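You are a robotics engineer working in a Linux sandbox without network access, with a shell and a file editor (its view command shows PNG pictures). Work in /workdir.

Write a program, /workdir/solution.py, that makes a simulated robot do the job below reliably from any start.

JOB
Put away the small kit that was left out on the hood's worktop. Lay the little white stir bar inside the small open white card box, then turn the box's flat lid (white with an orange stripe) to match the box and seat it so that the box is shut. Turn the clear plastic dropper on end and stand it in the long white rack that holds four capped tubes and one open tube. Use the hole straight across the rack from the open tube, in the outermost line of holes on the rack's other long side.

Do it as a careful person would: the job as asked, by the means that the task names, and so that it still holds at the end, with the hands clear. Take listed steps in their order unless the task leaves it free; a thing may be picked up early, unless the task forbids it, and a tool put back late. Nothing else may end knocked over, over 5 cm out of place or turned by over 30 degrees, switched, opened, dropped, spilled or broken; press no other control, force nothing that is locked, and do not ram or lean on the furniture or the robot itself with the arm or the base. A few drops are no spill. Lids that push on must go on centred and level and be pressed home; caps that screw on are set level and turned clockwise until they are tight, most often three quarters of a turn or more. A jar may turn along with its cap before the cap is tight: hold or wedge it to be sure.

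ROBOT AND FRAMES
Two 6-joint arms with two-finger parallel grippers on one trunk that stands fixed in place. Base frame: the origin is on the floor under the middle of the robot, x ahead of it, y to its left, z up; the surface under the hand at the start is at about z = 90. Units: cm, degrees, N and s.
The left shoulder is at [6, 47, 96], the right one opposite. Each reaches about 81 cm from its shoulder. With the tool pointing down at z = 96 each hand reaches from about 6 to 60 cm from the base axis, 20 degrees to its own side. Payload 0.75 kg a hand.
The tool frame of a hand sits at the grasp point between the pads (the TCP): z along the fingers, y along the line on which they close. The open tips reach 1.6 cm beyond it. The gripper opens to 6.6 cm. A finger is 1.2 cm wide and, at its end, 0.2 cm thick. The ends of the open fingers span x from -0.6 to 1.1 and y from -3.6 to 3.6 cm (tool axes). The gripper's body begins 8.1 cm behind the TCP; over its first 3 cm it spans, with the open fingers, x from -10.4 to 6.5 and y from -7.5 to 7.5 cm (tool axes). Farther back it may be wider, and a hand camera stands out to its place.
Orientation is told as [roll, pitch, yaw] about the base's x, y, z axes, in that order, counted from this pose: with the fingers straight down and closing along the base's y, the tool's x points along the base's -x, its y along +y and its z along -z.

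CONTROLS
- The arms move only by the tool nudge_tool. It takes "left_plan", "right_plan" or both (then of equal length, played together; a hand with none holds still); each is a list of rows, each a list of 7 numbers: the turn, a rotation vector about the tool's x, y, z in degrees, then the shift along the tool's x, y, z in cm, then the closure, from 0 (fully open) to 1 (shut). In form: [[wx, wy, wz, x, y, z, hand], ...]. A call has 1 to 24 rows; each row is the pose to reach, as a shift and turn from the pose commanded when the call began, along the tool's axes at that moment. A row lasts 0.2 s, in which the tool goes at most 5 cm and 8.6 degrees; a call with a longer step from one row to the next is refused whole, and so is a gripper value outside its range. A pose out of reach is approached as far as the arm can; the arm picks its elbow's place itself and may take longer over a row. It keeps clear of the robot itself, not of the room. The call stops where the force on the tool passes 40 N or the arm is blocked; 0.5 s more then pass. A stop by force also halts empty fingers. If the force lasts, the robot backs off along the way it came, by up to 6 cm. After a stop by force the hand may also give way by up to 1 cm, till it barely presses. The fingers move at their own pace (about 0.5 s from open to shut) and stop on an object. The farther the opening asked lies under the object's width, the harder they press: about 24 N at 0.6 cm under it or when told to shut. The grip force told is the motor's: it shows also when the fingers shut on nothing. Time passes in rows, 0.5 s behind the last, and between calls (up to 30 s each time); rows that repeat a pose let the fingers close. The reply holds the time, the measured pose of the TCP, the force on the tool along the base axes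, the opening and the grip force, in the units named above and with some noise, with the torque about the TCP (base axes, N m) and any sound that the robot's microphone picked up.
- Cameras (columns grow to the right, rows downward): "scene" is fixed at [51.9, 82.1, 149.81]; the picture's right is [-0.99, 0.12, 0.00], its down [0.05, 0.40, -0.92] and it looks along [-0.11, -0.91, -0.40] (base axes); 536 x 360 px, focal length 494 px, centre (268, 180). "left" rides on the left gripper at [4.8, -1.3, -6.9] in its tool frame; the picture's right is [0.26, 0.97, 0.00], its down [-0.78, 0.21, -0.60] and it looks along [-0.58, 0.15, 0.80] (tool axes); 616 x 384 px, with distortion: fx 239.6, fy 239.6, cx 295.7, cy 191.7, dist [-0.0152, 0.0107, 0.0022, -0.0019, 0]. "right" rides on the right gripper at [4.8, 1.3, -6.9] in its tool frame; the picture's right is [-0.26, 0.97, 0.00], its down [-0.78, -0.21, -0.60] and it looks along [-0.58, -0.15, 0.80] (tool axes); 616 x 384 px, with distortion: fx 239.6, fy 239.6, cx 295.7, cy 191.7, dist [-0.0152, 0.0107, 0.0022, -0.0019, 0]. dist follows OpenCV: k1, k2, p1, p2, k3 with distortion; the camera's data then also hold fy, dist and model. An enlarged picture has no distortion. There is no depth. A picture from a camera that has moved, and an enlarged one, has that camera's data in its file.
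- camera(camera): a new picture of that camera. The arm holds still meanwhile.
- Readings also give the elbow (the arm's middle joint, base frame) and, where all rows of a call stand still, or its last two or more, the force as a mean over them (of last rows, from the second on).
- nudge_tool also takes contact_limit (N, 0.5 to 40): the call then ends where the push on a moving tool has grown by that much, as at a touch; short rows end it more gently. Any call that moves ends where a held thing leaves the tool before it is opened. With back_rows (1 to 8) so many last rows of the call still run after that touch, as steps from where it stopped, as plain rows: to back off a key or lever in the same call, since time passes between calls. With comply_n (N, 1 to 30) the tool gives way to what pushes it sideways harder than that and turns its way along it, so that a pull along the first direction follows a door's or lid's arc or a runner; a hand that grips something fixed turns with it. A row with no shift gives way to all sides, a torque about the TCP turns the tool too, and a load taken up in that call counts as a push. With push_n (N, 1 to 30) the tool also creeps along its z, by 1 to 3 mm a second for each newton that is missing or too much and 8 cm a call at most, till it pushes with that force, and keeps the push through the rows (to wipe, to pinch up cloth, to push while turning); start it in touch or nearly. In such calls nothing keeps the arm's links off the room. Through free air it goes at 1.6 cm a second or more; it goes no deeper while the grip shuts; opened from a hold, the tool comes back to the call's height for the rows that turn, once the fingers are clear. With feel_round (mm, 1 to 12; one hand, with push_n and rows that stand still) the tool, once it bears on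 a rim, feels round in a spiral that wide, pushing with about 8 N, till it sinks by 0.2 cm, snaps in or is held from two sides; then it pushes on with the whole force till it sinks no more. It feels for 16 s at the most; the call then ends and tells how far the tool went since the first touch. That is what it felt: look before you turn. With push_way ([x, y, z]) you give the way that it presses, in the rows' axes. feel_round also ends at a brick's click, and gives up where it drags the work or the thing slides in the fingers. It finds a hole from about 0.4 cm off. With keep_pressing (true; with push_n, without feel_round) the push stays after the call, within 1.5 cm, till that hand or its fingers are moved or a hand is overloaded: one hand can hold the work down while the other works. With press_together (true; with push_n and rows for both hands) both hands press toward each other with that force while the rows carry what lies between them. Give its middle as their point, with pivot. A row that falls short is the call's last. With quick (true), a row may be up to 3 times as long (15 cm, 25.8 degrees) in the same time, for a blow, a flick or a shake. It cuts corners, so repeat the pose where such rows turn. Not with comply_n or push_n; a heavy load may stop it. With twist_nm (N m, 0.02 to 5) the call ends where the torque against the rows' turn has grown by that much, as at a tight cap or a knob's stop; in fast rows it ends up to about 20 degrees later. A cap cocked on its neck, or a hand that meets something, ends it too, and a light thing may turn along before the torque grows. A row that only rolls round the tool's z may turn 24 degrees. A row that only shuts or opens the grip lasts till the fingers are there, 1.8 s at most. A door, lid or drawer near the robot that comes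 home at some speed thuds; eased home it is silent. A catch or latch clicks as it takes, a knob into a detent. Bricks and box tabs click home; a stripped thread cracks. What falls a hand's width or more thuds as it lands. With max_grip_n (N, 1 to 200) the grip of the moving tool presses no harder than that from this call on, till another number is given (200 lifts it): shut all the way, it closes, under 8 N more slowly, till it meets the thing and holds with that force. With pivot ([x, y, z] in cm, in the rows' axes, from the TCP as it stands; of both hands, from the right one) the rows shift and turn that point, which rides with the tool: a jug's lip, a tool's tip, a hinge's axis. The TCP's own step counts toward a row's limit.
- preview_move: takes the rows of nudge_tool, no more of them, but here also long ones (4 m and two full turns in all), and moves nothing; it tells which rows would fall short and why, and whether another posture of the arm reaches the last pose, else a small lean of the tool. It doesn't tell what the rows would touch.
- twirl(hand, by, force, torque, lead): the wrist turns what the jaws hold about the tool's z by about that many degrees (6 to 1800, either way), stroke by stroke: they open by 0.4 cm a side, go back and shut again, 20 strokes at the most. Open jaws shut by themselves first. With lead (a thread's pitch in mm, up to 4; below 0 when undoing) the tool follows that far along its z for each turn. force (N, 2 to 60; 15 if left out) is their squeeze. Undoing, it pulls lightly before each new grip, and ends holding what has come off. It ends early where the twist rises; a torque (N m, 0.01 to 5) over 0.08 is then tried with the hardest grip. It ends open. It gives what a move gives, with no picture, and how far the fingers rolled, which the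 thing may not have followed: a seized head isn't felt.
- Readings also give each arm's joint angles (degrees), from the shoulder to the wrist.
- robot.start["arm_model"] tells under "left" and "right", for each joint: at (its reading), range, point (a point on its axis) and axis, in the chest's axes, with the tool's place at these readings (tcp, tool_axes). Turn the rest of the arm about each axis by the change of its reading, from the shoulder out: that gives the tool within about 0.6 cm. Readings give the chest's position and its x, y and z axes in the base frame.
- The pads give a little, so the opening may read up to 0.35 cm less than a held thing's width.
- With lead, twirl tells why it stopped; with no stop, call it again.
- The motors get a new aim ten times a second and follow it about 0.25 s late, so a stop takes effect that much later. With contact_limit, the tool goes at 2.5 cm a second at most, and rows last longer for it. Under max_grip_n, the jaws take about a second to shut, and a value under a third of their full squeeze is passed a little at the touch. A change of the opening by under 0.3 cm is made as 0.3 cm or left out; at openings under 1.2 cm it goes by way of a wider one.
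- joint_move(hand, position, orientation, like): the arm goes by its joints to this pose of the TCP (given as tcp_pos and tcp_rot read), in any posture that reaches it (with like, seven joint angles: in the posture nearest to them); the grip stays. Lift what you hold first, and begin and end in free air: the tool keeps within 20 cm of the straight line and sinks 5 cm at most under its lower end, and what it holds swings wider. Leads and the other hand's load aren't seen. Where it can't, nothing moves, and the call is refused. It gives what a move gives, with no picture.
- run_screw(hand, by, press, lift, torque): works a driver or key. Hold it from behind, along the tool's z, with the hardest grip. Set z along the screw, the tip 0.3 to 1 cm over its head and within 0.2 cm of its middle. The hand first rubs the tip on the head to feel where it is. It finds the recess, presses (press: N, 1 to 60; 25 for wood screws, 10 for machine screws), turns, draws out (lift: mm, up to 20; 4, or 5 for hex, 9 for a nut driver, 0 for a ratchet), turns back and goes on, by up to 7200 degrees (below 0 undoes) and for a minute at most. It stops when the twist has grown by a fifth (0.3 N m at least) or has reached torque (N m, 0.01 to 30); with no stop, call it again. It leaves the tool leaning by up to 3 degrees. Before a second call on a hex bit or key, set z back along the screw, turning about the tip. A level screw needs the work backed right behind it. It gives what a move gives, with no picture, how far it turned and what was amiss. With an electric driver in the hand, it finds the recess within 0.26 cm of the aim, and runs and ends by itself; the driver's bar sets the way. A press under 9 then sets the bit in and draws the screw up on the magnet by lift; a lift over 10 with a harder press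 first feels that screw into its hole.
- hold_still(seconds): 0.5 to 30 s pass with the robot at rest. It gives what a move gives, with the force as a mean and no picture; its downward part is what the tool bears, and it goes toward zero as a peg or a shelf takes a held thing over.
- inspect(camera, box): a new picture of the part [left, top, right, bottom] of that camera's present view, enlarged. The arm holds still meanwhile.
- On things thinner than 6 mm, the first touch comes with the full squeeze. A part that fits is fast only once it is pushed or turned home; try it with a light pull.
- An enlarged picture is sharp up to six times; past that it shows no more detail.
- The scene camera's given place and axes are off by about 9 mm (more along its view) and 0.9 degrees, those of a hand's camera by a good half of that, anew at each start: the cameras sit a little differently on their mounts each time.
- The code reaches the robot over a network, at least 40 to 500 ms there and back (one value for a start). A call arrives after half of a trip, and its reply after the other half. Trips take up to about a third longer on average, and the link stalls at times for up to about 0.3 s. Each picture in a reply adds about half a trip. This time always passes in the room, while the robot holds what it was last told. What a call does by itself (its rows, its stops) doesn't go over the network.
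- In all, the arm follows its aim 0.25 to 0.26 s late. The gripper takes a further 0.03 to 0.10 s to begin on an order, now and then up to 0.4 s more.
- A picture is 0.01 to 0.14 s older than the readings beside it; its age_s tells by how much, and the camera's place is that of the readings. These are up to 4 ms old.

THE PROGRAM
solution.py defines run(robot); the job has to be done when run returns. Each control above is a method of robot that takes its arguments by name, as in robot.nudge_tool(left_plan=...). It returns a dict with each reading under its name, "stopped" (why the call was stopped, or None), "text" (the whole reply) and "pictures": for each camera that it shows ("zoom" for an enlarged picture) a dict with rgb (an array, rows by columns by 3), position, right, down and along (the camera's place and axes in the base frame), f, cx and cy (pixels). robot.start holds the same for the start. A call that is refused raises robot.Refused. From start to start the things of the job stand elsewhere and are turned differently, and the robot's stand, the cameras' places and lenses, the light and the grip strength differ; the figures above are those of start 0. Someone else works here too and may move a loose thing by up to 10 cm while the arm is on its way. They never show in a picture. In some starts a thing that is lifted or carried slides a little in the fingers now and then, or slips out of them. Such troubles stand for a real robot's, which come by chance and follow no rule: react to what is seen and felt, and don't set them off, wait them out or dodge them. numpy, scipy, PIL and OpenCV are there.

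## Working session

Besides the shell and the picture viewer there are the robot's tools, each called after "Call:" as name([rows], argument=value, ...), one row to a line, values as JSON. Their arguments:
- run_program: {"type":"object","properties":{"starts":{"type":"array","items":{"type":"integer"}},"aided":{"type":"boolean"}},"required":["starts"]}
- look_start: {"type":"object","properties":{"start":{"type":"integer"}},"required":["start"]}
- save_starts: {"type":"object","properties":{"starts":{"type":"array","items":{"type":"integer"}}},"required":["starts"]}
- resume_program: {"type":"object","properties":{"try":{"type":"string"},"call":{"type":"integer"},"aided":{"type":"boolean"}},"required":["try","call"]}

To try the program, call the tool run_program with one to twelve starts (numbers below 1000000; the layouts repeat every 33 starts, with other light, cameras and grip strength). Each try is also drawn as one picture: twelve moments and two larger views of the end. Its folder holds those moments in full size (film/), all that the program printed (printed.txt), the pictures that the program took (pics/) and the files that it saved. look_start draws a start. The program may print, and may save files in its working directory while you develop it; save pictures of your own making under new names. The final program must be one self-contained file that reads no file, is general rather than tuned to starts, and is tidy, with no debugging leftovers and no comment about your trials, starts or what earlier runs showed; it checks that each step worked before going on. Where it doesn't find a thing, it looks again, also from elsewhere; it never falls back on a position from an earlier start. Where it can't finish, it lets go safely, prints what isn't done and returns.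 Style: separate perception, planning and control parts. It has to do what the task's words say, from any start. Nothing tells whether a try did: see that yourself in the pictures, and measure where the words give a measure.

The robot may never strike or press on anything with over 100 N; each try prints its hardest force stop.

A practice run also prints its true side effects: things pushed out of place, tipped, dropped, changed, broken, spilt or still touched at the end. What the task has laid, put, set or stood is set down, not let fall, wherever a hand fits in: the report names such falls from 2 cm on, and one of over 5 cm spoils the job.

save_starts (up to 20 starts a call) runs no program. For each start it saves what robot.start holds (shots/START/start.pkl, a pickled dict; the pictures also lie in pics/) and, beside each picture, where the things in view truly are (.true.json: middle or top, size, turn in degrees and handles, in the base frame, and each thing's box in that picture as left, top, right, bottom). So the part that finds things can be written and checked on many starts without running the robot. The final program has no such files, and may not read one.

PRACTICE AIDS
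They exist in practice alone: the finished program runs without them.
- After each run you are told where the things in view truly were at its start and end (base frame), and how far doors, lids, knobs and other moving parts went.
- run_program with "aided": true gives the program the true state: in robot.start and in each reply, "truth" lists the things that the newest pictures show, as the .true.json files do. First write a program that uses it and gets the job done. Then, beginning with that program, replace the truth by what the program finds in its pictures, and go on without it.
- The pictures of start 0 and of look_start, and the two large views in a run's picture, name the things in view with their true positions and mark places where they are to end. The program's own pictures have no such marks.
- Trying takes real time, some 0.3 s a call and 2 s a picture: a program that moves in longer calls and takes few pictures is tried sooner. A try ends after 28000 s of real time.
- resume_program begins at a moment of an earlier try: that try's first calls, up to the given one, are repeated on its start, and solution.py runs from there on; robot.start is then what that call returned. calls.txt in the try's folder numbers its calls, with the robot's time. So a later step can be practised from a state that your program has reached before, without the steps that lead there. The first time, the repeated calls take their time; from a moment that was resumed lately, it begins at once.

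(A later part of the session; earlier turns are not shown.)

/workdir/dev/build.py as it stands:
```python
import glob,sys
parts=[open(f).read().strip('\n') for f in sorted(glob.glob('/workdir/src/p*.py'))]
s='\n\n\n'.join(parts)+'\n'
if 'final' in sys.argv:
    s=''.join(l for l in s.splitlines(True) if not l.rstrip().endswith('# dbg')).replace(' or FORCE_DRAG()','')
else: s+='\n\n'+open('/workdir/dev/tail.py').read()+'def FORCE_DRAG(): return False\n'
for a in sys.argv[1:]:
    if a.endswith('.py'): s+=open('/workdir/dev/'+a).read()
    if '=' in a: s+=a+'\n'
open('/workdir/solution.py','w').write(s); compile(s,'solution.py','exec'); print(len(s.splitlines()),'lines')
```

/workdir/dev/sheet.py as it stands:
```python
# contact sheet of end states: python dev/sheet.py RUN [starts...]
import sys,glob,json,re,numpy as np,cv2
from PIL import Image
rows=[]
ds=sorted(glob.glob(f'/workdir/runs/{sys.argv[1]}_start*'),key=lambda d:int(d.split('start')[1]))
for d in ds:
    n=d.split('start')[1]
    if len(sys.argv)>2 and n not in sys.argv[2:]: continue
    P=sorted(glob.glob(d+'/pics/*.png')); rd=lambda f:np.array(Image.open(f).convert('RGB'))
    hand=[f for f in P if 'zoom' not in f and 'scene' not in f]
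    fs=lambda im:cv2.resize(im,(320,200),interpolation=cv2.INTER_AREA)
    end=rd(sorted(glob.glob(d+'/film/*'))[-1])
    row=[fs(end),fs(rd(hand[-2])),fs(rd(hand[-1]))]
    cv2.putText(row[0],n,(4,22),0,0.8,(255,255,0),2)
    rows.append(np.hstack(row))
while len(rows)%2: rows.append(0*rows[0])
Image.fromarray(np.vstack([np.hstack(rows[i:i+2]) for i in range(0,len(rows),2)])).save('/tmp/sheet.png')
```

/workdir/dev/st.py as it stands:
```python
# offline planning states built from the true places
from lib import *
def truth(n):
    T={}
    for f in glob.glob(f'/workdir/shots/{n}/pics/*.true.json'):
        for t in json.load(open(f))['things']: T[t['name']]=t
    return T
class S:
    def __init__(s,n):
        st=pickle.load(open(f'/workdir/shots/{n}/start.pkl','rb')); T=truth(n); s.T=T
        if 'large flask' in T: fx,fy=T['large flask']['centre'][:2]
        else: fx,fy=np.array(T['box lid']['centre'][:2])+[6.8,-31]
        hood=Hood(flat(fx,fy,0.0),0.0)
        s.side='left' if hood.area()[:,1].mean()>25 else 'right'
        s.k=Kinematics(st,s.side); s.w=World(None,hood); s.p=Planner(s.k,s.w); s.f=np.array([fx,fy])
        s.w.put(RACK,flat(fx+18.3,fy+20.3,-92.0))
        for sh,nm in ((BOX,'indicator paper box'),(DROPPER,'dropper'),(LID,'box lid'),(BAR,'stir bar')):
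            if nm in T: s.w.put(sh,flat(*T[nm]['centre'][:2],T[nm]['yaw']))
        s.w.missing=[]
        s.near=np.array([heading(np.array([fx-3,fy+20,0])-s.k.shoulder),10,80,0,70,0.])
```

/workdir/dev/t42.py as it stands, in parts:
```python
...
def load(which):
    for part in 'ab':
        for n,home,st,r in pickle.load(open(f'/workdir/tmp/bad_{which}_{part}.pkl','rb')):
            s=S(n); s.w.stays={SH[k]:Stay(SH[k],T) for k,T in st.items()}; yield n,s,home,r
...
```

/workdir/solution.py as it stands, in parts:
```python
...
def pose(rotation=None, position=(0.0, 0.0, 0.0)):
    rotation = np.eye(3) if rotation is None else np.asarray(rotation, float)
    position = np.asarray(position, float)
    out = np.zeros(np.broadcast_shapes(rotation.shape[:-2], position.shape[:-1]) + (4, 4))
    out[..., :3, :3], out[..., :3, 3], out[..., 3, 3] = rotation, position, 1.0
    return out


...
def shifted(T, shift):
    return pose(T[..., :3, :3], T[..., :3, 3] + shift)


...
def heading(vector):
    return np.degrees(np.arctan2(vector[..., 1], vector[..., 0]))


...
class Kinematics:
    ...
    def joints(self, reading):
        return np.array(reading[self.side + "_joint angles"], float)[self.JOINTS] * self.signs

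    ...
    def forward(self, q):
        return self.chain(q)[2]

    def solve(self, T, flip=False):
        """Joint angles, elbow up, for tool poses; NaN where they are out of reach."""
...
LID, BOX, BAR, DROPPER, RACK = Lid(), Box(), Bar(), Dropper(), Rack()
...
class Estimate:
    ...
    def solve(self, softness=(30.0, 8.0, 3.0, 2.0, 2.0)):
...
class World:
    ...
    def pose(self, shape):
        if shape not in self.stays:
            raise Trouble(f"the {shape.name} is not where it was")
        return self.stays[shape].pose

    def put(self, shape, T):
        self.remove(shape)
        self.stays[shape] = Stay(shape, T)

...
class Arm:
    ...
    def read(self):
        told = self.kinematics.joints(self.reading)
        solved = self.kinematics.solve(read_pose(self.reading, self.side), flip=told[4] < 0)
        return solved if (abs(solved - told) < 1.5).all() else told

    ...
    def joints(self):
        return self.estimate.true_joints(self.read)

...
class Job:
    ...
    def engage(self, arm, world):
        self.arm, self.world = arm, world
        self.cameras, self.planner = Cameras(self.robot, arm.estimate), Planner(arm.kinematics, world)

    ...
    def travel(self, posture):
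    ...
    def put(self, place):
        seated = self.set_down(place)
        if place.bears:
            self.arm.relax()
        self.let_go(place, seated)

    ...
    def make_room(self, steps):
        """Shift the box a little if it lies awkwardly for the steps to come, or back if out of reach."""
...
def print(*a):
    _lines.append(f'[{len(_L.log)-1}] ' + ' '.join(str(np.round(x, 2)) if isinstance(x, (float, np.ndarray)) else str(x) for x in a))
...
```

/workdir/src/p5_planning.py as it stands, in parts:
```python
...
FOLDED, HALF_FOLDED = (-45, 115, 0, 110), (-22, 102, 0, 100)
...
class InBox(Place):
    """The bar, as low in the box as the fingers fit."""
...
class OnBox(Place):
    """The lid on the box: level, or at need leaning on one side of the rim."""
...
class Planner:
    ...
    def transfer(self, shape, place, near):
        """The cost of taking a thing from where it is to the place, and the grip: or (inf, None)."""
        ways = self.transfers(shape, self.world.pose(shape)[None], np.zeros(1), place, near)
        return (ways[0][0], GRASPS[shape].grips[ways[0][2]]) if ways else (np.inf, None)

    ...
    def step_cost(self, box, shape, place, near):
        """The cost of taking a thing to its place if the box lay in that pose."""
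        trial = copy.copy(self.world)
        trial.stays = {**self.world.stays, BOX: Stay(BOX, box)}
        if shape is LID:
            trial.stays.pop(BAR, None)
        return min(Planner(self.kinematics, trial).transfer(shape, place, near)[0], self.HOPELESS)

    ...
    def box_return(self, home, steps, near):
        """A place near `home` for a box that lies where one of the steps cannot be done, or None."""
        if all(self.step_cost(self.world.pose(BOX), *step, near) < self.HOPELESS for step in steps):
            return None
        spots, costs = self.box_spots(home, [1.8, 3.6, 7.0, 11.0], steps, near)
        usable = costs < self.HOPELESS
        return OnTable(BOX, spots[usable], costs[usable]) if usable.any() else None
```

View /workdir/runs/058_start140/film.png

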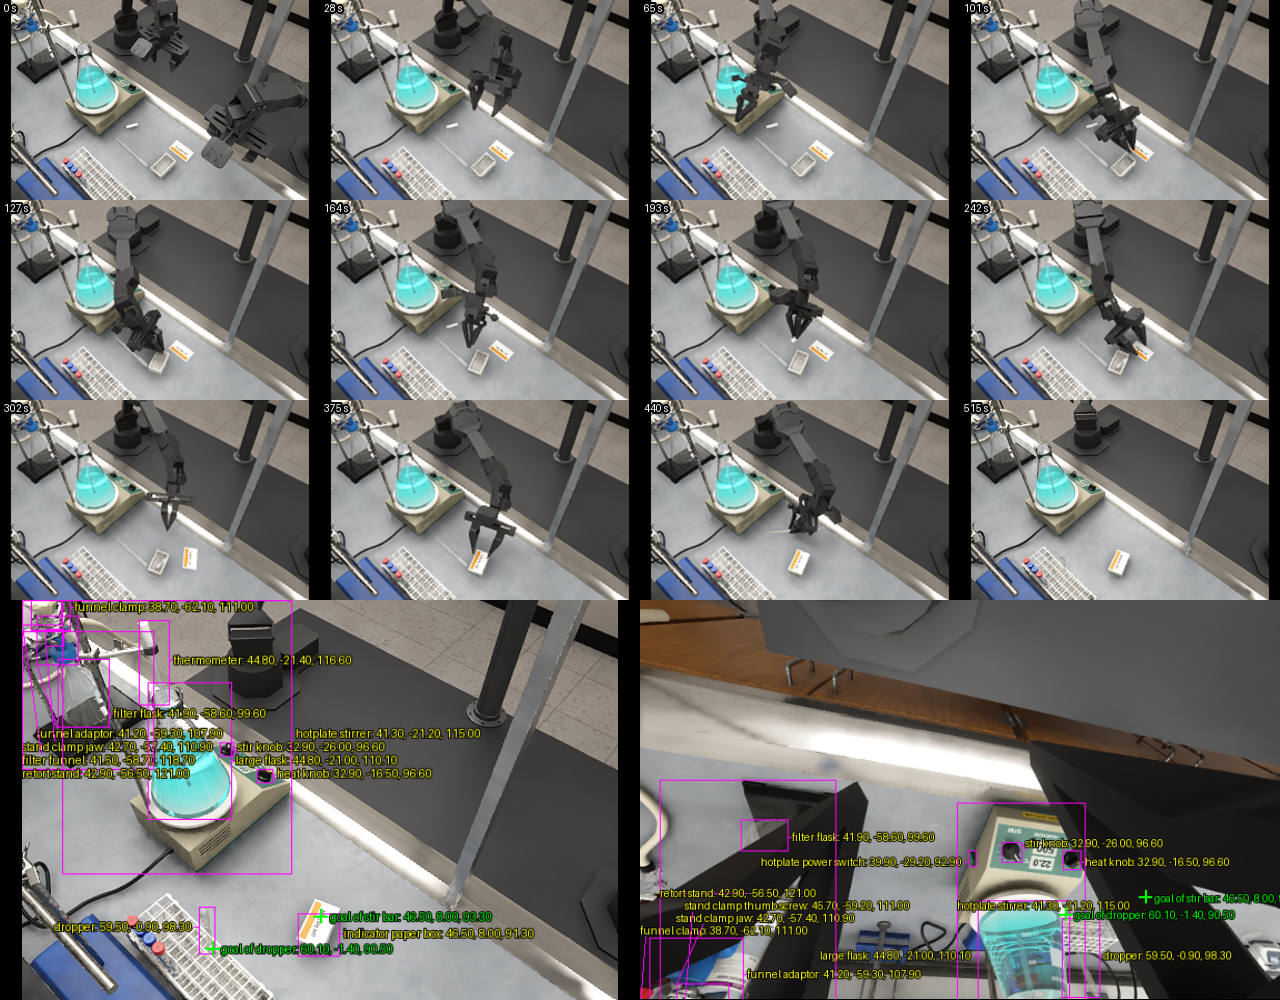

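```bash
cd /workdir; python dev/build.py final; cp solution.py tmp/solution_059.py; cp -r src tmp/src_059; cp tmp/solution_057.py solution.py; ls -l --time-style=full-iso runs/058_start140 | cut -c24-; ls -l --time-style=full-iso runs/058_start140/pics | sed -n '2p;$p' | cut -c24-; for d in runs/05[5-7]_*; do stat -c '%y %n' $d/film.png | cut -c12-19,36-; done; uptime; ps aux --sort=-%cpu | head -4 | cut -c1-160; diff tmp/solution_057.py tmp/solution_059.py | grep -c '^[<>]'
```

```text
2563 lines

t     6433 1970-01-01 00:00:00.000000000 +0000 calls.txt
t     4096 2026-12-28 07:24:49.320952901 +0000 film
t  1612427 1970-01-01 00:00:00.000000000 +0000 film.png
t 55103663 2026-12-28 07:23:58.208951033 +0000 log.pkl
t    45352 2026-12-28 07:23:58.215560895 +0000 notes.pkl
t     4096 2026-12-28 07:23:41.005438251 +0000 pics
t      198 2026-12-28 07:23:58.215723685 +0000 printed.txt
t   128526 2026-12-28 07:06:52.241566518 +0000 solution.py
t     4891 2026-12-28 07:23:58.215723685 +0000 trace.txt
t    275 1970-01-01 00:00:00.000000000 +0000 000_left.json
t 389479 1970-01-01 00:00:00.000000000 +0000 335_right.png
00:00:00 runs/055_start121/film.png
00:00:00 runs/056_start14/film.png
00:00:00 runs/056_start15/film.png
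00:00:00 runs/056_start2/film.png
00:00:00 runs/056_start20/film.png
00:00:00 runs/056_start21/film.png
00:00:00 runs/056_start22/film.png
00:00:00 runs/056_start31/film.png
00:00:00 runs/056_start4/film.png
00:00:00 runs/057_start129/film.png
00:00:00 runs/057_start130/film.png
00:00:00 runs/057_start131/film.png
00:00:00 runs/057_start132/film.png
00:00:00 runs/057_start133/film.png
00:00:00 runs/057_start134/film.png
00:00:00 runs/057_start135/film.png
00:00:00 runs/057_start136/film.png
00:00:00 runs/057_start137/film.png
00:00:00 runs/057_start138/film.png
00:00:00 runs/057_start139/film.png
00:00:00 runs/057_start140/film.png
 07:25:28 up 22:36,  0 users,  load average: 0.03, 0.05, 0.18
USER       PID %CPU %MEM    VSZ   RSS TTY      STAT START   TIME COMMAND
root     11062  0.4  0.0      0     0 ?        I    Dec27   1:57 [kdamond.0]
root         1  0.4  0.3  67432 15376 ?        S<Ll Dec27   5:27 /process_api --firecracker-init --addr 0.0.0.0:2024 --max-ws-buffer-size 32768 --block-local-co
116
```

```bash
cd /workdir; python - <<'E'
p='src/p5_planning.py'; s=open(p).read()
old='''        """A place near `home` for a box that lies where one of the steps cannot be done, or None."""
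        if all(self.step_cost(self.world.pose(BOX), *step, near) < self.HOPELESS for step in steps):
'''
new='''        """A place near `home` for a box that lies where the first step cannot be done, or None."""
        if self.step_cost(self.world.pose(BOX), *steps[0], near) < self.HOPELESS:
'''
assert old in s; open(p,'w').write(s.replace(old,new))
E
cd dev; cat > mock140.py <<'E'
from st import *
n=1031; s=S(n); st=pickle.load(open(f'/workdir/shots/{n}/start.pkl','rb'))
class R:
    start=st
    class Refused(Exception): pass
job=Job(R)
class A:   # an arm that goes exactly where it is told
    def __init__(a,arm,q): a.kinematics,a.estimate,a.side,a.joints,a.opening,a.snapped=arm.kinematics,arm.estimate,arm.side,q,6.6,False
    tool=property(lambda a:a.kinematics.forward(a.joints))
    def follow(a,way,**k): a.joints=np.array(way[-1])
    def line(a,goal,**k): a.joints=a.kinematics.solve(goal); assert np.isfinite(a.joints).all()
    def settle(a,goal,**k): a.line(goal)
    def miss(a,*x): return np.zeros(6)
    def touch(a,goal,*x,**k): a.line(goal); return 0.0
    def relax(a): pass
    def grip(a,o,f=None): a.opening=o or 0.29
job.arms={k:A(a,np.array([a.joints[0],*FOLDED,0.])) for k,a in job.arms.items()}
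w=s.w; w.estimate=job.arms['right'].estimate
job.engage(job.arms['right'],w); job.travel(s.near)
job.observe=lambda shape:True
def find(*needed):
    for sh in list(job.world.missing): job.world.put(sh,job.world.last_seen.pop(sh))
job.find=find
home=w.pose(BOX); job.box_origin=home[:3,3]; w.put(BOX,shifted(home,np.array([0.7,9.0,0])))
t=time.time(); job.make_room([(BAR,InBox()),(LID,OnBox())])
print(job.arm.side,w.pose(BOX)[:3,3],heading(w.pose(BOX)[:,0]),job.box_offset,job.box_moves,job.arms['left'].joints,time.time()-t)
print(job.planner.transfer(BAR,InBox(),job.arm.joints)[0],job.planner.transfer(LID,OnBox(),job.arm.joints)[0])
E
timeout 100 python mock140.py; cd ..; python dev/build.py final; awk 'length>112' solution.py | wc -l; grep -c "dbg\|pickle\|open(" solution.py; cp solution.py tmp/solution_059.py; cp tmp/solution_057.py solution.py
```

```text
travel 2
travel 2
travel 4
travel 2
travel 2
travel 2
travel 2
travel 2
travel 2
touch 0.0 [0. 0. 0. 0. 0. 0.]
width 0.29
travel low
above [0. 0. 0. 0. 0. 0.]
touch 0.0 [0. 0. 0. 0. 0. 0.]
travel 3
travel 4
right [47.76  8.5  90.  ] 16.999999999999996 [ 1.56 -0.9   0.    0.    0.   20.  ] 1 [-36.09 -45.   115.     0.   110.    38.26] 15.01480770111084
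7.5375298189216515 2.212260106673987
2563 lines
0
0
```

```bash
cd /workdir; cp tmp/solution_059.py solution.py; rm -rf tmp/src_059; cp -r src tmp/src_059; md5sum solution.py
```

```text
da74aa7f8a2fe7ce9a32ef740d8303b1  solution.py
```

Call:
run_program(starts=[141,142,143,144,145,146,147,148,149,173])

```text
start 141: the program ran to its end; ended at 598 s after 322 calls; force stops 0; side effects: none; picture: runs/059_start141/film.png
truly, at the start (base frame, cm): stir bar middle [33.6, 5.9, 90.5], turned -62.0 degrees; indicator paper box middle [39.9, 3.6, 91.3], turned 1.0 degrees; dropper middle [47.8, -0.6, 90.7], turned -89.0 degrees; sample rack front hole top [60.2, -1.5, 90.5], turned -92.0 degrees; heat knob middle [32.9, -16.5, 96.6], turned to 0.0 degrees (shut 0.0, open 270.0); rubber stopper middle [61.0, 32.0, 103.7], turned -60.0 degrees; large flask middle [44.8, -21.0, 110.1], turned -104.0 degrees; thermometer middle [44.8, -21.4, 116.6], turned -135.0 degrees; stir knob middle [32.9, -26.0, 96.6], turned to 90.0 degrees (shut 0.0, open 270.0); box lid middle [38.0, 10.0, 90.1], turned -90.0 degrees; hotplate stirrer middle [41.3, -21.2, 115.0], turned -90.0 degrees; small flask middle [61.0, 32.0, 96.8], turned -60.0 degrees; tube cap middle [65.9, -3.6, 99.9], turned -120.0 degrees; sample rack middle [63.1, -0.7, 92.6], turned -92.0 degrees; blank tube middle [65.9, -1.7, 94.5], turned -90.0 degrees; tube cap middle [65.8, -5.5, 99.9], turned -105.0 degrees
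truly, at the end (base frame, cm): indicator paper box middle [40.5, 3.3, 91.3], turned 6.0 degrees; dropper middle [59.5, -0.7, 98.2], turned -82.0 degrees; sample rack front hole top [60.2, -1.3, 90.5], turned -92.0 degrees; stir knob middle [32.9, -26.0, 96.6], turned to 90.0 degrees (shut 0.0, open 270.0); funnel adaptor middle [41.2, -59.3, 107.9], turned -131.0 degrees; heat knob middle [32.9, -16.5, 96.6], turned to 0.0 degrees (shut 0.0, open 270.0); hotplate power switch middle [39.9, -29.2, 92.9], turned to 11.0 degrees (shut -11.0, open 11.0); large flask middle [44.8, -21.0, 110.1], turned -104.0 degrees; thermometer middle [44.8, -21.4, 116.6], turned -135.0 degrees; filter flask middle [41.9, -58.6, 99.6], turned -131.0 degrees; hotplate stirrer middle [41.3, -21.2, 115.0], turned -90.0 degrees; retort stand middle [42.9, -56.5, 121.0], turned -90.0 degrees
truly, parts that move: heat knob turns from 0 (shut) to 270 (open) degrees: 0 at the start, 0 to 0 on the way, 0 at the end; stir knob turns from 0 (shut) to 270 (open) degrees: 90 at the start, 90 to 90 on the way, 90 at the end; mixer switch turns from -11 (shut) to 11 (open) degrees: -11 at the start, -11 to -11 on the way, -11 at the end; hotplate power switch turns from -11 (shut) to 11 (open) degrees: 11 at the start, 11 to 11 on the way, 11 at the end
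Trying again: a move was cut short (stopped in row 24 (right hand): the held thing left the tool; the commanded pose is now the measured one).
Trying again: no grip takes the lid to its place.
Trying again: no grip takes the lid to its place.

start 142: the program ran to its end; ended at 433 s after 225 calls; force stops 0; side effects: none; picture: runs/059_start142/film.png
truly, at the start (base frame, cm): stir bar middle [35.4, -8.8, 90.5], turned 28.0 degrees; indicator paper box middle [42.8, -4.9, 91.3], turned 66.0 degrees; dropper middle [42.5, 8.2, 90.7], turned 81.0 degrees; sample rack front hole top [60.2, -1.5, 90.5], turned -92.0 degrees; heat knob middle [32.9, -16.5, 96.6], turned to 0.0 degrees (shut 0.0, open 270.0); large flask middle [44.8, -21.0, 110.1], turned -104.0 degrees; stir knob middle [32.9, -26.0, 96.6], turned to 90.0 degrees (shut 0.0, open 270.0); thermometer middle [44.8, -21.4, 116.6], turned -135.0 degrees; hotplate stirrer middle [41.3, -21.2, 115.0], turned -90.0 degrees; box lid middle [38.0, 10.0, 90.1], turned -90.0 degrees; tube cap middle [65.7, -9.3, 99.9], turned -115.0 degrees; tube cap middle [65.8, -7.4, 99.9], turned -70.0 degrees; tube cap middle [65.8, -5.5, 99.9], turned -105.0 degrees; tube cap middle [65.9, -3.6, 99.9], turned -120.0 degrees; sample tube middle [65.7, -9.3, 95.3], turned -115.0 degrees; rubber stopper middle [61.0, 32.0, 103.7], turned -60.0 degrees
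truly, at the end (base frame, cm): stir bar middle [44.6, -2.2, 90.9], turned -113.0 degrees; indicator paper box middle [44.8, -1.8, 91.3], turned 67.0 degrees; dropper middle [59.5, -0.7, 98.2], turned -93.0 degrees; sample rack front hole top [60.2, -1.4, 90.5], turned -92.0 degrees; stir knob middle [32.9, -26.0, 96.6], turned to 90.0 degrees (shut 0.0, open 270.0); funnel clamp middle [38.7, -62.1, 111.0], turned -131.0 degrees; funnel adaptor middle [41.2, -59.3, 107.9], turned -131.0 degrees; stand clamp jaw middle [42.7, -57.4, 110.9], turned to 0.3 degrees (shut 0.0, open 55.0); heat knob middle [32.9, -16.5, 96.6], turned to 0.0 degrees (shut 0.0, open 270.0); hotplate power switch middle [39.9, -29.3, 92.9], turned to 11.0 degrees (shut -11.0, open 11.0); filter funnel middle [41.5, -58.8, 118.7], turned -104.0 degrees; large flask middle [44.8, -21.0, 110.1], turned -104.0 degrees; thermometer middle [44.8, -21.4, 116.6], turned -135.0 degrees; filter flask middle [41.9, -58.6, 99.6], turned -131.0 degrees; hotplate stirrer middle [41.3, -21.2, 115.0], turned -90.0 degrees; retort stand middle [42.9, -56.5, 121.0], turned -90.0 degrees
truly, parts that move: heat knob turns from 0 (shut) to 270 (open) degrees: 0 at the start, 0 to 0 on the way, 0 at the end; stir knob turns from 0 (shut) to 270 (open) degrees: 90 at the start, 90 to 90 on the way, 90 at the end; stand clamp jaw turns from 0 (shut) to 55 (open) degrees: 0.3 at the start, 0.3 to 0.3 on the way, 0.3 at the end; hotplate power switch turns from -11 (shut) to 11 (open) degrees: 11 at the start, 11 to 11 on the way, 11 at the end

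start 143: the program ran to its end; ended at 412 s after 205 calls; force stops 1, the hardest at 40 N; side effects: none; picture: runs/059_start143/film.png
truly, at the start (base frame, cm): stir bar middle [36.9, -22.0, 90.5], turned 150.0 degrees; indicator paper box middle [45.4, -14.3, 91.3], turned 94.0 degrees; dropper middle [50.0, -13.0, 90.7], turned -90.0 degrees; sample rack front hole top [60.2, -16.5, 90.5], turned -92.0 degrees; large flask middle [44.8, -36.0, 110.1], turned -104.0 degrees; heat knob middle [32.9, -31.5, 96.6], turned to 0.0 degrees (shut 0.0, open 270.0); stir knob middle [32.9, -41.0, 96.6], turned to 90.0 degrees (shut 0.0, open 270.0); hotplate stirrer middle [41.3, -36.2, 115.0], turned -90.0 degrees; small beaker middle [60.0, 41.0, 93.6], turned -125.0 degrees; teaspoon middle [58.5, 60.5, 90.7], turned -84.0 degrees; battery balance tare key middle [65.1, 49.0, 93.6], slid to -0.0 (shut 0.0, open 0.2); tube cap middle [65.7, -24.3, 99.9], turned -115.0 degrees; tube cap middle [65.8, -22.4, 99.9], turned -70.0 degrees; tube cap middle [65.8, -20.5, 99.9], turned -105.0 degrees; tube cap middle [65.9, -18.6, 99.9], turned -120.0 degrees; sample tube middle [65.7, -24.3, 95.3], turned -115.0 degrees
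truly, at the end (base frame, cm): indicator paper box middle [42.4, -21.0, 91.3], turned 95.0 degrees; dropper middle [59.6, -15.7, 98.2], turned -69.0 degrees; sample rack front hole top [60.2, -16.2, 90.5], turned -92.0 degrees; stir knob middle [32.9, -41.0, 96.6], turned to 90.0 degrees (shut 0.0, open 270.0); heat knob middle [32.9, -31.5, 96.6], turned to 0.0 degrees (shut 0.0, open 270.0); large flask middle [44.7, -36.5, 110.1], turned -116.0 degrees; thermometer middle [44.8, -36.4, 116.6], turned -135.0 degrees; hotplate power switch middle [39.9, -44.3, 92.9], turned to 11.0 degrees (shut -11.0, open 11.0); hotplate stirrer middle [41.3, -36.2, 115.0], turned -90.0 degrees; box lid middle [42.4, -21.0, 92.9], turned -84.0 degrees; filter flask middle [41.9, -73.6, 99.6], turned -131.0 degrees; retort stand middle [42.9, -71.5, 121.0], turned -90.0 degrees
truly, parts that move: heat knob turns from 0 (shut) to 270 (open) degrees: 0 at the start, 0 to 0 on the way, 0 at the end; stir knob turns from 0 (shut) to 270 (open) degrees: 90 at the start, 90 to 90 on the way, 90 at the end; battery balance tare key slides from 0 (shut) to 2 (open) mm: -0 at the start, -0 to -0 on the way, -0 at the end; hotplate power switch turns from -11 (shut) to 11 (open) degrees: 11 at the start, 11 to 11 on the way, 11 at the end
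Trying again: a move was cut short (stopped in row 8 (right hand): the force on the tool passed its limit at 40 N (the readings are from after the stop); the commanded pose is now the measured one).

start 144: the program ran to its end; ended at 364 s after 211 calls; force stops 0; side effects: none; picture: runs/059_start144/film.png
truly, at the start (base frame, cm): stir bar middle [41.3, -9.5, 90.5], turned -126.0 degrees; indicator paper box middle [47.0, -2.6, 91.3], turned 23.0 degrees; dropper middle [55.0, -3.0, 90.7], turned -90.0 degrees; sample rack front hole top [65.2, -6.5, 90.5], turned -92.0 degrees; heat knob middle [37.9, -21.5, 96.6], turned to 0.0 degrees (shut 0.0, open 270.0); box lid middle [43.0, 5.0, 90.1], turned -90.0 degrees; stir knob middle [37.9, -31.0, 96.6], turned to 90.0 degrees (shut 0.0, open 270.0); thermometer middle [49.8, -26.4, 116.6], turned -135.0 degrees; large flask middle [49.8, -26.0, 110.1], turned -104.0 degrees; hotplate stirrer middle [46.3, -26.2, 115.0], turned -90.0 degrees; rubber stopper middle [66.0, 27.0, 103.7], turned -60.0 degrees
truly, at the end (base frame, cm): stir bar middle [47.5, -2.1, 90.9], turned -157.0 degrees; indicator paper box middle [47.4, -2.3, 91.3], turned 23.0 degrees; dropper middle [64.6, -6.0, 98.3], turned -84.0 degrees; sample rack front hole top [65.2, -6.5, 90.5], turned -92.0 degrees; stir knob middle [37.9, -31.0, 96.6], turned to 90.0 degrees (shut 0.0, open 270.0); heat knob middle [37.9, -21.5, 96.6], turned to 0.0 degrees (shut 0.0, open 270.0); hotplate power switch middle [44.9, -34.3, 92.9], turned to 11.0 degrees (shut -11.0, open 11.0); large flask middle [49.8, -26.0, 110.1], turned -104.0 degrees; thermometer middle [49.8, -26.4, 116.6], turned -135.0 degrees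; funnel clamp middle [43.7, -67.1, 111.0], turned -131.0 degrees; funnel adaptor middle [46.2, -64.3, 107.9], turned -131.0 degrees; stand clamp jaw middle [47.7, -62.4, 110.9], turned to 0.3 degrees (shut 0.0, open 55.0); hotplate stirrer middle [46.3, -26.2, 115.0], turned -90.0 degrees; filter flask middle [46.9, -63.6, 99.6], turned -131.0 degrees; retort stand middle [47.9, -61.5, 121.0], turned -90.0 degrees
truly, parts that move: heat knob turns from 0 (shut) to 270 (open) degrees: 0 at the start, 0 to 0 on the way, 0 at the end; stir knob turns from 0 (shut) to 270 (open) degrees: 90 at the start, 90 to 90 on the way, 90 at the end; stand clamp jaw turns from 0 (shut) to 55 (open) degrees: 0.3 at the start, 0.3 to 0.3 on the way, 0.3 at the end; hotplate power switch turns from -11 (shut) to 11 (open) degrees: 11 at the start, 11 to 11 on the way, 11 at the end

start 145: the program ran to its end; ended at 409 s after 216 calls; force stops 0; side effects: none; picture: runs/059_start145/film.png
truly, at the start (base frame, cm): stir bar middle [36.2, -18.4, 90.5], turned 49.0 degrees; indicator paper box middle [32.1, -4.5, 91.3], turned -90.0 degrees; dropper middle [46.2, -10.9, 90.7], turned 100.0 degrees; sample rack front hole top [60.2, -16.5, 90.5], turned -92.0 degrees; heat knob middle [32.9, -31.5, 96.6], turned to 0.0 degrees (shut 0.0, open 270.0); large flask middle [44.8, -36.0, 110.1], turned -104.0 degrees; thermometer middle [44.8, -36.4, 116.6], turned -135.0 degrees; stir knob middle [32.9, -41.0, 96.6], turned to 90.0 degrees (shut 0.0, open 270.0); hotplate stirrer middle [41.3, -36.2, 115.0], turned -90.0 degrees; box lid middle [38.0, -5.0, 90.1], turned -90.0 degrees; small beaker middle [60.0, 41.0, 93.6], turned -125.0 degrees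; teaspoon middle [58.5, 60.5, 90.7], turned -84.0 degrees; battery balance tare key middle [65.1, 49.1, 93.6], slid to -0.0 (shut 0.0, open 0.2); mixer switch middle [65.1, 27.6, 92.9], turned to -11.0 degrees (shut -11.0, open 11.0); rubber stopper middle [61.0, 17.0, 103.7], turned -60.0 degrees; mixer cup middle [72.0, 30.0, 100.0], slid to -0.0 (shut 0.0, open 0.4)
truly, at the end (base frame, cm): indicator paper box middle [32.1, -4.4, 91.3], turned -90.0 degrees; dropper middle [59.6, -15.7, 98.3], turned -119.0 degrees; sample rack front hole top [60.1, -16.3, 90.5], turned -92.0 degrees; stir knob middle [32.9, -41.0, 96.6], turned to 90.0 degrees (shut 0.0, open 270.0); heat knob middle [32.9, -31.5, 96.6], turned to 0.0 degrees (shut 0.0, open 270.0); large flask middle [44.8, -36.0, 110.1], turned -104.0 degrees; thermometer middle [44.8, -36.4, 116.6], turned -135.0 degrees; hotplate power switch middle [39.9, -44.2, 92.9], turned to 11.0 degrees (shut -11.0, open 11.0); hotplate stirrer middle [41.3, -36.2, 115.0], turned -90.0 degrees; filter flask middle [41.9, -73.6, 99.6], turned -131.0 degrees; retort stand middle [42.9, -71.5, 121.0], turned -90.0 degrees
truly, parts that move: heat knob turns from 0 (shut) to 270 (open) degrees: 0 at the start, 0 to 0 on the way, 0 at the end; stir knob turns from 0 (shut) to 270 (open) degrees: 90 at the start, 90 to 90 on the way, 90 at the end; battery balance tare key slides from 0 (shut) to 2 (open) mm: -0 at the start, -0 to -0 on the way, -0 at the end; mixer switch turns from -11 (shut) to 11 (open) degrees: -11 at the start, -11 to -11 on the way, -11 at the end; mixer cup slides from 0 (shut) to 4 (open) mm: -0 at the start, -0 to -0 on the way, -0 at the end; hotplate power switch turns from -11 (shut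) to 11 (open) degrees: 11 at the start, 11 to 11 on the way, 11 at the end

start 146: the program ran to its end; ended at 377 s after 210 calls; force stops 0; side effects: none; picture: runs/059_start146/film.png
truly, at the start (base frame, cm): stir bar middle [42.6, -10.4, 90.5], turned 34.0 degrees; indicator paper box middle [33.7, -1.7, 91.4], turned 138.0 degrees; dropper middle [45.6, 6.0, 90.7], turned 78.0 degrees; sample rack front hole top [60.2, -1.5, 90.5], turned -92.0 degrees; funnel clamp middle [38.8, -62.2, 111.0], turned -129.0 degrees; funnel adaptor middle [41.2, -59.3, 107.9], turned -129.0 degrees; filter flask middle [41.8, -58.6, 99.6], turned -129.0 degrees; spare hose middle [33.0, -76.2, 89.1]; pliers middle [37.4, -84.0, 90.7], turned 178.0 degrees; box lid middle [38.0, 10.0, 90.1], turned -90.0 degrees; retort stand middle [42.9, -56.5, 121.0], turned -90.0 degrees; pliers handle middle [36.3, -86.8, 90.6], turned to 0.0 degrees (shut 0.0, open 24.0); white wipe middle [39.2, -93.6, 90.1], its own corners [[33.6, -90.9, 90.1], [33.9, -90.9, 90.2], [44.8, -91.2, 90.2], [44.5, -91.2, 90.1]], 55% lying open; wash bottle middle [51.4, -90.7, 95.6], turned -172.0 degrees; heat knob middle [32.9, -16.5, 96.6], turned to 0.0 degrees (shut 0.0, open 270.0); glass stopcock middle [57.5, -83.4, 91.1], turned 170.0 degrees
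truly, at the end (base frame, cm): indicator paper box middle [33.8, -1.5, 91.4], turned 138.0 degrees; dropper middle [59.7, -0.8, 98.3], turned -115.0 degrees; sample rack front hole top [60.2, -1.4, 90.5], turned -92.0 degrees; stir knob middle [32.9, -26.0, 96.6], turned to 90.0 degrees (shut 0.0, open 270.0); funnel adaptor middle [41.2, -59.3, 107.9], turned -128.0 degrees; heat knob middle [32.9, -16.5, 96.6], turned to 0.0 degrees (shut 0.0, open 270.0); stand clamp jaw middle [42.7, -57.4, 110.9], turned to 0.3 degrees (shut 0.0, open 55.0); hotplate power switch middle [39.9, -29.3, 92.9], turned to 11.0 degrees (shut -11.0, open 11.0); large flask middle [44.8, -21.0, 110.1], turned -104.0 degrees; thermometer middle [44.8, -21.4, 116.6], turned -135.0 degrees; filter flask middle [41.8, -58.6, 99.6], turned -128.0 degrees; stand clamp thumb screw middle [45.6, -59.2, 111.0], turned to 0.0 degrees (shut 0.0, open 720.0); hotplate stirrer middle [41.3, -21.2, 115.0], turned -90.0 degrees; retort stand middle [42.9, -56.5, 121.0], turned -90.0 degrees
truly, parts that move: pliers handle turns from 0 (shut) to 24 (open) degrees: 0 at the start, 0 to 0 on the way, 0 at the end; heat knob turns from 0 (shut) to 270 (open) degrees: 0 at the start, 0 to 0 on the way, 0 at the end; stopcock key turns from 0 (shut) to 90 (open) degrees: 0 at the start, 0 to 0 on the way, 0 at the end; stir knob turns from 0 (shut) to 270 (open) degrees: 90 at the start, 90 to 90 on the way, 90 at the end; hotplate power switch turns from -11 (shut) to 11 (open) degrees: 11 at the start, 11 to 11 on the way, 11 at the end; stand clamp jaw turns from 0 (shut) to 55 (open) degrees: 0.3 at the start, 0.3 to 0.3 on the way, 0.3 at the end; stand clamp thumb screw turns from 0 (shut) to 720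 (open) degrees: 0 at the start, 0 to 0 on the way, 0 at the end

start 147: the program ran to its end; ended at 385 s after 219 calls; force stops 0; side effects: none; picture: runs/059_start147/film.png
truly, at the start (base frame, cm): stir bar middle [47.0, -15.8, 90.5], turned -29.0 degrees; indicator paper box middle [41.8, -9.0, 91.3], turned -149.0 degrees; dropper middle [55.5, -10.4, 90.7], turned -81.0 degrees; sample rack front hole top [65.2, -11.5, 90.5], turned -92.0 degrees; heat knob middle [37.9, -26.5, 96.6], turned to 0.0 degrees (shut 0.0, open 270.0); large flask middle [49.8, -31.0, 110.1], turned -104.0 degrees; stir knob middle [37.9, -36.0, 96.6], turned to 90.0 degrees (shut 0.0, open 270.0); hotplate stirrer middle [46.3, -31.2, 115.0], turned -90.0 degrees; small beaker middle [65.0, 46.0, 93.6], turned -125.0 degrees; box lid middle [43.0, 0.0, 90.1], turned -90.0 degrees; teaspoon middle [63.5, 65.5, 90.7], turned -84.0 degrees; battery balance tare key middle [70.1, 54.1, 93.6], slid to -0.0 (shut 0.0, open 0.2); rubber stopper middle [66.0, 22.0, 103.7], turned -60.0 degrees; mixer switch middle [70.1, 32.6, 92.9], turned to -11.0 degrees (shut -11.0, open 11.0); small flask middle [66.0, 22.0, 96.8], turned -60.0 degrees; mixer cup middle [77.0, 35.0, 100.0], slid to -0.0 (shut 0.0, open 0.4)
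truly, at the end (base frame, cm): indicator paper box middle [40.4, -12.4, 91.3], turned -149.0 degrees; dropper middle [64.7, -10.7, 98.2], turned -110.0 degrees; sample rack front hole top [65.2, -11.4, 90.5], turned -92.0 degrees; stir knob middle [37.9, -36.0, 96.6], turned to 90.0 degrees (shut 0.0, open 270.0); heat knob middle [37.9, -26.5, 96.6], turned to 0.0 degrees (shut 0.0, open 270.0); hotplate power switch middle [44.9, -39.2, 92.9], turned to 11.0 degrees (shut -11.0, open 11.0); large flask middle [49.8, -31.0, 110.1], turned -104.0 degrees; hotplate stirrer middle [46.3, -31.2, 115.0], turned -90.0 degrees; funnel adaptor middle [46.2, -69.3, 107.9], turned -131.0 degrees; box lid middle [40.4, -12.4, 92.9], turned -149.0 degrees; filter flask middle [46.9, -68.6, 99.6], turned -131.0 degrees
truly, parts that move: heat knob turns from 0 (shut) to 270 (open) degrees: 0 at the start, 0 to 0 on the way, 0 at the end; stir knob turns from 0 (shut) to 270 (open) degrees: 90 at the start, 90 to 90 on the way, 90 at the end; battery balance tare key slides from 0 (shut) to 2 (open) mm: -0 at the start, -0 to -0 on the way, -0 at the end; mixer switch turns from -11 (shut) to 11 (open) degrees: -11 at the start, -11 to -11 on the way, -11 at the end; mixer cup slides from 0 (shut) to 4 (open) mm: -0 at the start, -0 to -0 on the way, -0 at the end; stand clamp jaw turns from 0 (shut) to 55 (open) degrees: 0.3 at the start, 0.3 to 0.3 on the way, 0.3 at the end; hotplate power switch turns from -11 (shut) to 11 (open) degrees: 11 at the start, 11 to 11 on the way, 11 at the end

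start 148: the program ran to its end; ended at 355 s after 185 calls; force stops 0; side effects: none; picture: runs/059_start148/film.png
truly, at the start (base frame, cm): stir bar middle [37.2, -13.3, 90.5], turned -77.0 degrees; indicator paper box middle [47.8, -19.7, 91.3], turned 33.0 degrees; dropper middle [54.2, -6.2, 90.7], turned 76.0 degrees; sample rack front hole top [65.2, -16.5, 90.5], turned -92.0 degrees; heat knob middle [37.9, -31.5, 96.6], turned to 0.0 degrees (shut 0.0, open 270.0); large flask middle [49.8, -36.0, 110.1], turned -104.0 degrees; thermometer middle [49.8, -36.4, 116.6], turned -135.0 degrees; stir knob middle [37.9, -41.0, 96.6], turned to 90.0 degrees (shut 0.0, open 270.0); hotplate stirrer middle [46.3, -36.2, 115.0], turned -90.0 degrees; box lid middle [43.0, -5.0, 90.1], turned -90.0 degrees; small beaker middle [65.0, 41.0, 93.6], turned -125.0 degrees; teaspoon middle [63.5, 60.5, 90.7], turned -84.0 degrees; battery balance tare key middle [70.1, 49.1, 93.6], slid to -0.0 (shut 0.0, open 0.2); tube cap middle [70.7, -24.3, 99.9], turned -115.0 degrees; tube cap middle [70.8, -22.4, 99.9], turned -70.0 degrees; tube cap middle [70.8, -20.5, 99.9], turned -105.0 degrees
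truly, at the end (base frame, cm): indicator paper box middle [48.0, -19.7, 91.3], turned 33.0 degrees; dropper middle [64.4, -15.7, 98.2], turned -63.0 degrees; sample rack front hole top [65.2, -16.4, 90.5], turned -92.0 degrees; stir knob middle [37.9, -41.0, 96.6], turned to 90.0 degrees (shut 0.0, open 270.0); heat knob middle [37.9, -31.5, 96.6], turned to 0.0 degrees (shut 0.0, open 270.0); large flask middle [49.8, -36.0, 110.1], turned -104.0 degrees; thermometer middle [49.8, -36.4, 116.6], turned -135.0 degrees; hotplate stirrer middle [46.3, -36.2, 115.0], turned -90.0 degrees; box lid middle [48.0, -19.7, 92.9], turned -148.0 degrees
truly, parts that move: heat knob turns from 0 (shut) to 270 (open) degrees: 0 at the start, 0 to 0 on the way, 0 at the end; stir knob turns from 0 (shut) to 270 (open) degrees: 90 at the start, 90 to 90 on the way, 90 at the end; battery balance tare key slides from 0 (shut) to 2 (open) mm: -0 at the start, -0 to -0 on the way, -0 at the end

start 149: the program ran to its end; ended at 422 s after 229 calls; force stops 0; side effects: none; picture: runs/059_start149/film.png
truly, at the start (base frame, cm): stir bar middle [39.3, -28.8, 90.5], turned 96.0 degrees; indicator paper box middle [49.0, -24.5, 91.3], turned -82.0 degrees; dropper middle [55.0, -18.0, 90.7], turned -90.0 degrees; sample rack front hole top [65.2, -21.5, 90.5], turned -92.0 degrees; large flask middle [49.8, -41.0, 110.1], turned -104.0 degrees; heat knob middle [37.9, -36.5, 96.6], turned to 0.0 degrees (shut 0.0, open 270.0); stir knob middle [37.9, -46.0, 96.6], turned to 90.0 degrees (shut 0.0, open 270.0); hotplate stirrer middle [46.3, -41.2, 115.0], turned -90.0 degrees; teaspoon middle [63.5, 55.5, 90.7], turned -84.0 degrees; small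 beaker middle [65.0, 36.0, 93.6], turned -125.0 degrees; battery balance tare key middle [70.1, 44.0, 93.6], slid to -0.0 (shut 0.0, open 0.2); tube cap middle [70.7, -29.3, 99.9], turned -115.0 degrees; box lid middle [43.0, -10.0, 90.1], turned -90.0 degrees; tube cap middle [70.8, -27.4, 99.9], turned -70.0 degrees; medium beaker middle [68.0, 68.0, 94.8], turned -62.0 degrees; tube cap middle [70.8, -25.5, 99.9], turned -105.0 degrees
truly, at the end (base frame, cm): indicator paper box middle [49.2, -24.4, 91.3], turned -82.0 degrees; dropper middle [64.7, -20.8, 98.2], turned -124.0 degrees; sample rack front hole top [65.2, -21.5, 90.5], turned -92.0 degrees; stir knob middle [37.9, -46.0, 96.6], turned to 90.0 degrees (shut 0.0, open 270.0); heat knob middle [37.9, -36.5, 96.6], turned to 0.0 degrees (shut 0.0, open 270.0); large flask middle [49.8, -41.0, 110.1], turned -104.0 degrees; thermometer middle [49.8, -41.4, 116.6], turned -135.0 degrees; hotplate stirrer middle [46.3, -41.2, 115.0], turned -90.0 degrees; box lid middle [49.2, -24.4, 92.9], turned -83.0 degrees
truly, parts that move: heat knob turns from 0 (shut) to 270 (open) degrees: 0 at the start, 0 to 0 on the way, 0 at the end; stir knob turns from 0 (shut) to 270 (open) degrees: 90 at the start, 90 to 90 on the way, 90 at the end; battery balance tare key slides from 0 (shut) to 2 (open) mm: -0 at the start, -0 to -0 on the way, -0 at the end

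start 173: the program ran to its end; ended at 429 s after 265 calls; force stops 0; side effects: none; picture: runs/059_start173/film.png
truly, at the start (base frame, cm): stir bar middle [41.8, -8.4, 90.5], turned 148.0 degrees; indicator paper box middle [46.2, 9.4, 91.3], turned -3.0 degrees; dropper middle [48.9, -1.9, 90.7], turned -93.0 degrees; sample rack front hole top [60.2, -1.5, 90.5], turned -92.0 degrees; heat knob middle [32.9, -16.5, 96.6], turned to 0.0 degrees (shut 0.0, open 270.0); large flask middle [44.8, -21.0, 110.1], turned -104.0 degrees; stir knob middle [32.9, -26.0, 96.6], turned to 90.0 degrees (shut 0.0, open 270.0); rubber stopper middle [61.0, 32.0, 103.7], turned -60.0 degrees; thermometer middle [44.8, -21.4, 116.6], turned -135.0 degrees; hotplate stirrer middle [41.3, -21.2, 115.0], turned -90.0 degrees; box lid middle [38.0, 10.0, 90.1], turned -90.0 degrees; small flask middle [61.0, 32.0, 96.8], turned -60.0 degrees; mixer switch middle [65.1, 42.6, 92.9], turned to -11.0 degrees (shut -11.0, open 11.0); mixer cup middle [72.0, 45.0, 100.0], slid to -0.0 (shut 0.0, open 0.4); sample rack middle [63.1, -0.7, 92.6], turned -92.0 degrees; tube cap middle [65.9, -3.6, 99.9], turned -120.0 degrees
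truly, at the end (base frame, cm): indicator paper box middle [46.5, 8.0, 91.3], turned 18.0 degrees; dropper middle [59.5, -0.7, 98.2], turned -79.0 degrees; sample rack front hole top [60.2, -1.2, 90.5], turned -92.0 degrees; stir knob middle [32.9, -26.0, 96.6], turned to 90.0 degrees (shut 0.0, open 270.0); funnel clamp middle [38.7, -62.1, 111.0], turned -131.0 degrees; heat knob middle [32.9, -16.5, 96.6], turned to 0.0 degrees (shut 0.0, open 270.0); funnel adaptor middle [41.2, -59.3, 107.9], turned -131.0 degrees; stand clamp jaw middle [42.7, -57.4, 110.9], turned to 0.3 degrees (shut 0.0, open 55.0); hotplate power switch middle [39.9, -29.3, 92.9], turned to 11.0 degrees (shut -11.0, open 11.0); filter funnel middle [41.5, -58.8, 118.7], turned -104.0 degrees; large flask middle [44.8, -21.0, 110.1], turned -104.0 degrees; thermometer middle [44.8, -21.4, 116.6], turned -135.0 degrees; filter flask middle [41.9, -58.6, 99.6], turned -131.0 degrees; hotplate stirrer middle [41.3, -21.2, 115.0], turned -90.0 degrees; retort stand middle [42.9, -56.5, 121.0], turned -90.0 degrees
truly, parts that move: heat knob turns from 0 (shut) to 270 (open) degrees: 0 at the start, 0 to 0 on the way, 0 at the end; stir knob turns from 0 (shut) to 270 (open) degrees: 90 at the start, 90 to 90 on the way, 90 at the end; mixer switch turns from -11 (shut) to 11 (open) degrees: -11 at the start, -11 to -11 on the way, -11 at the end; mixer cup slides from 0 (shut) to 4 (open) mm: -0 at the start, -0 to -0 on the way, -0 at the end; stand clamp jaw turns from 0 (shut) to 55 (open) degrees: 0.3 at the start, 0.3 to 0.3 on the way, 0.3 at the end; hotplate power switch turns from -11 (shut) to 11 (open) degrees: 11 at the start, 11 to 11 on the way, 11 at the end
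```

```bash
cd /workdir; python dev/sheet.py 059; tail -n +1 runs/059_start143/calls.txt | wc -l; grep -n -i "stop\|force" runs/059_start143/calls.txt | head
```

```text
205
```

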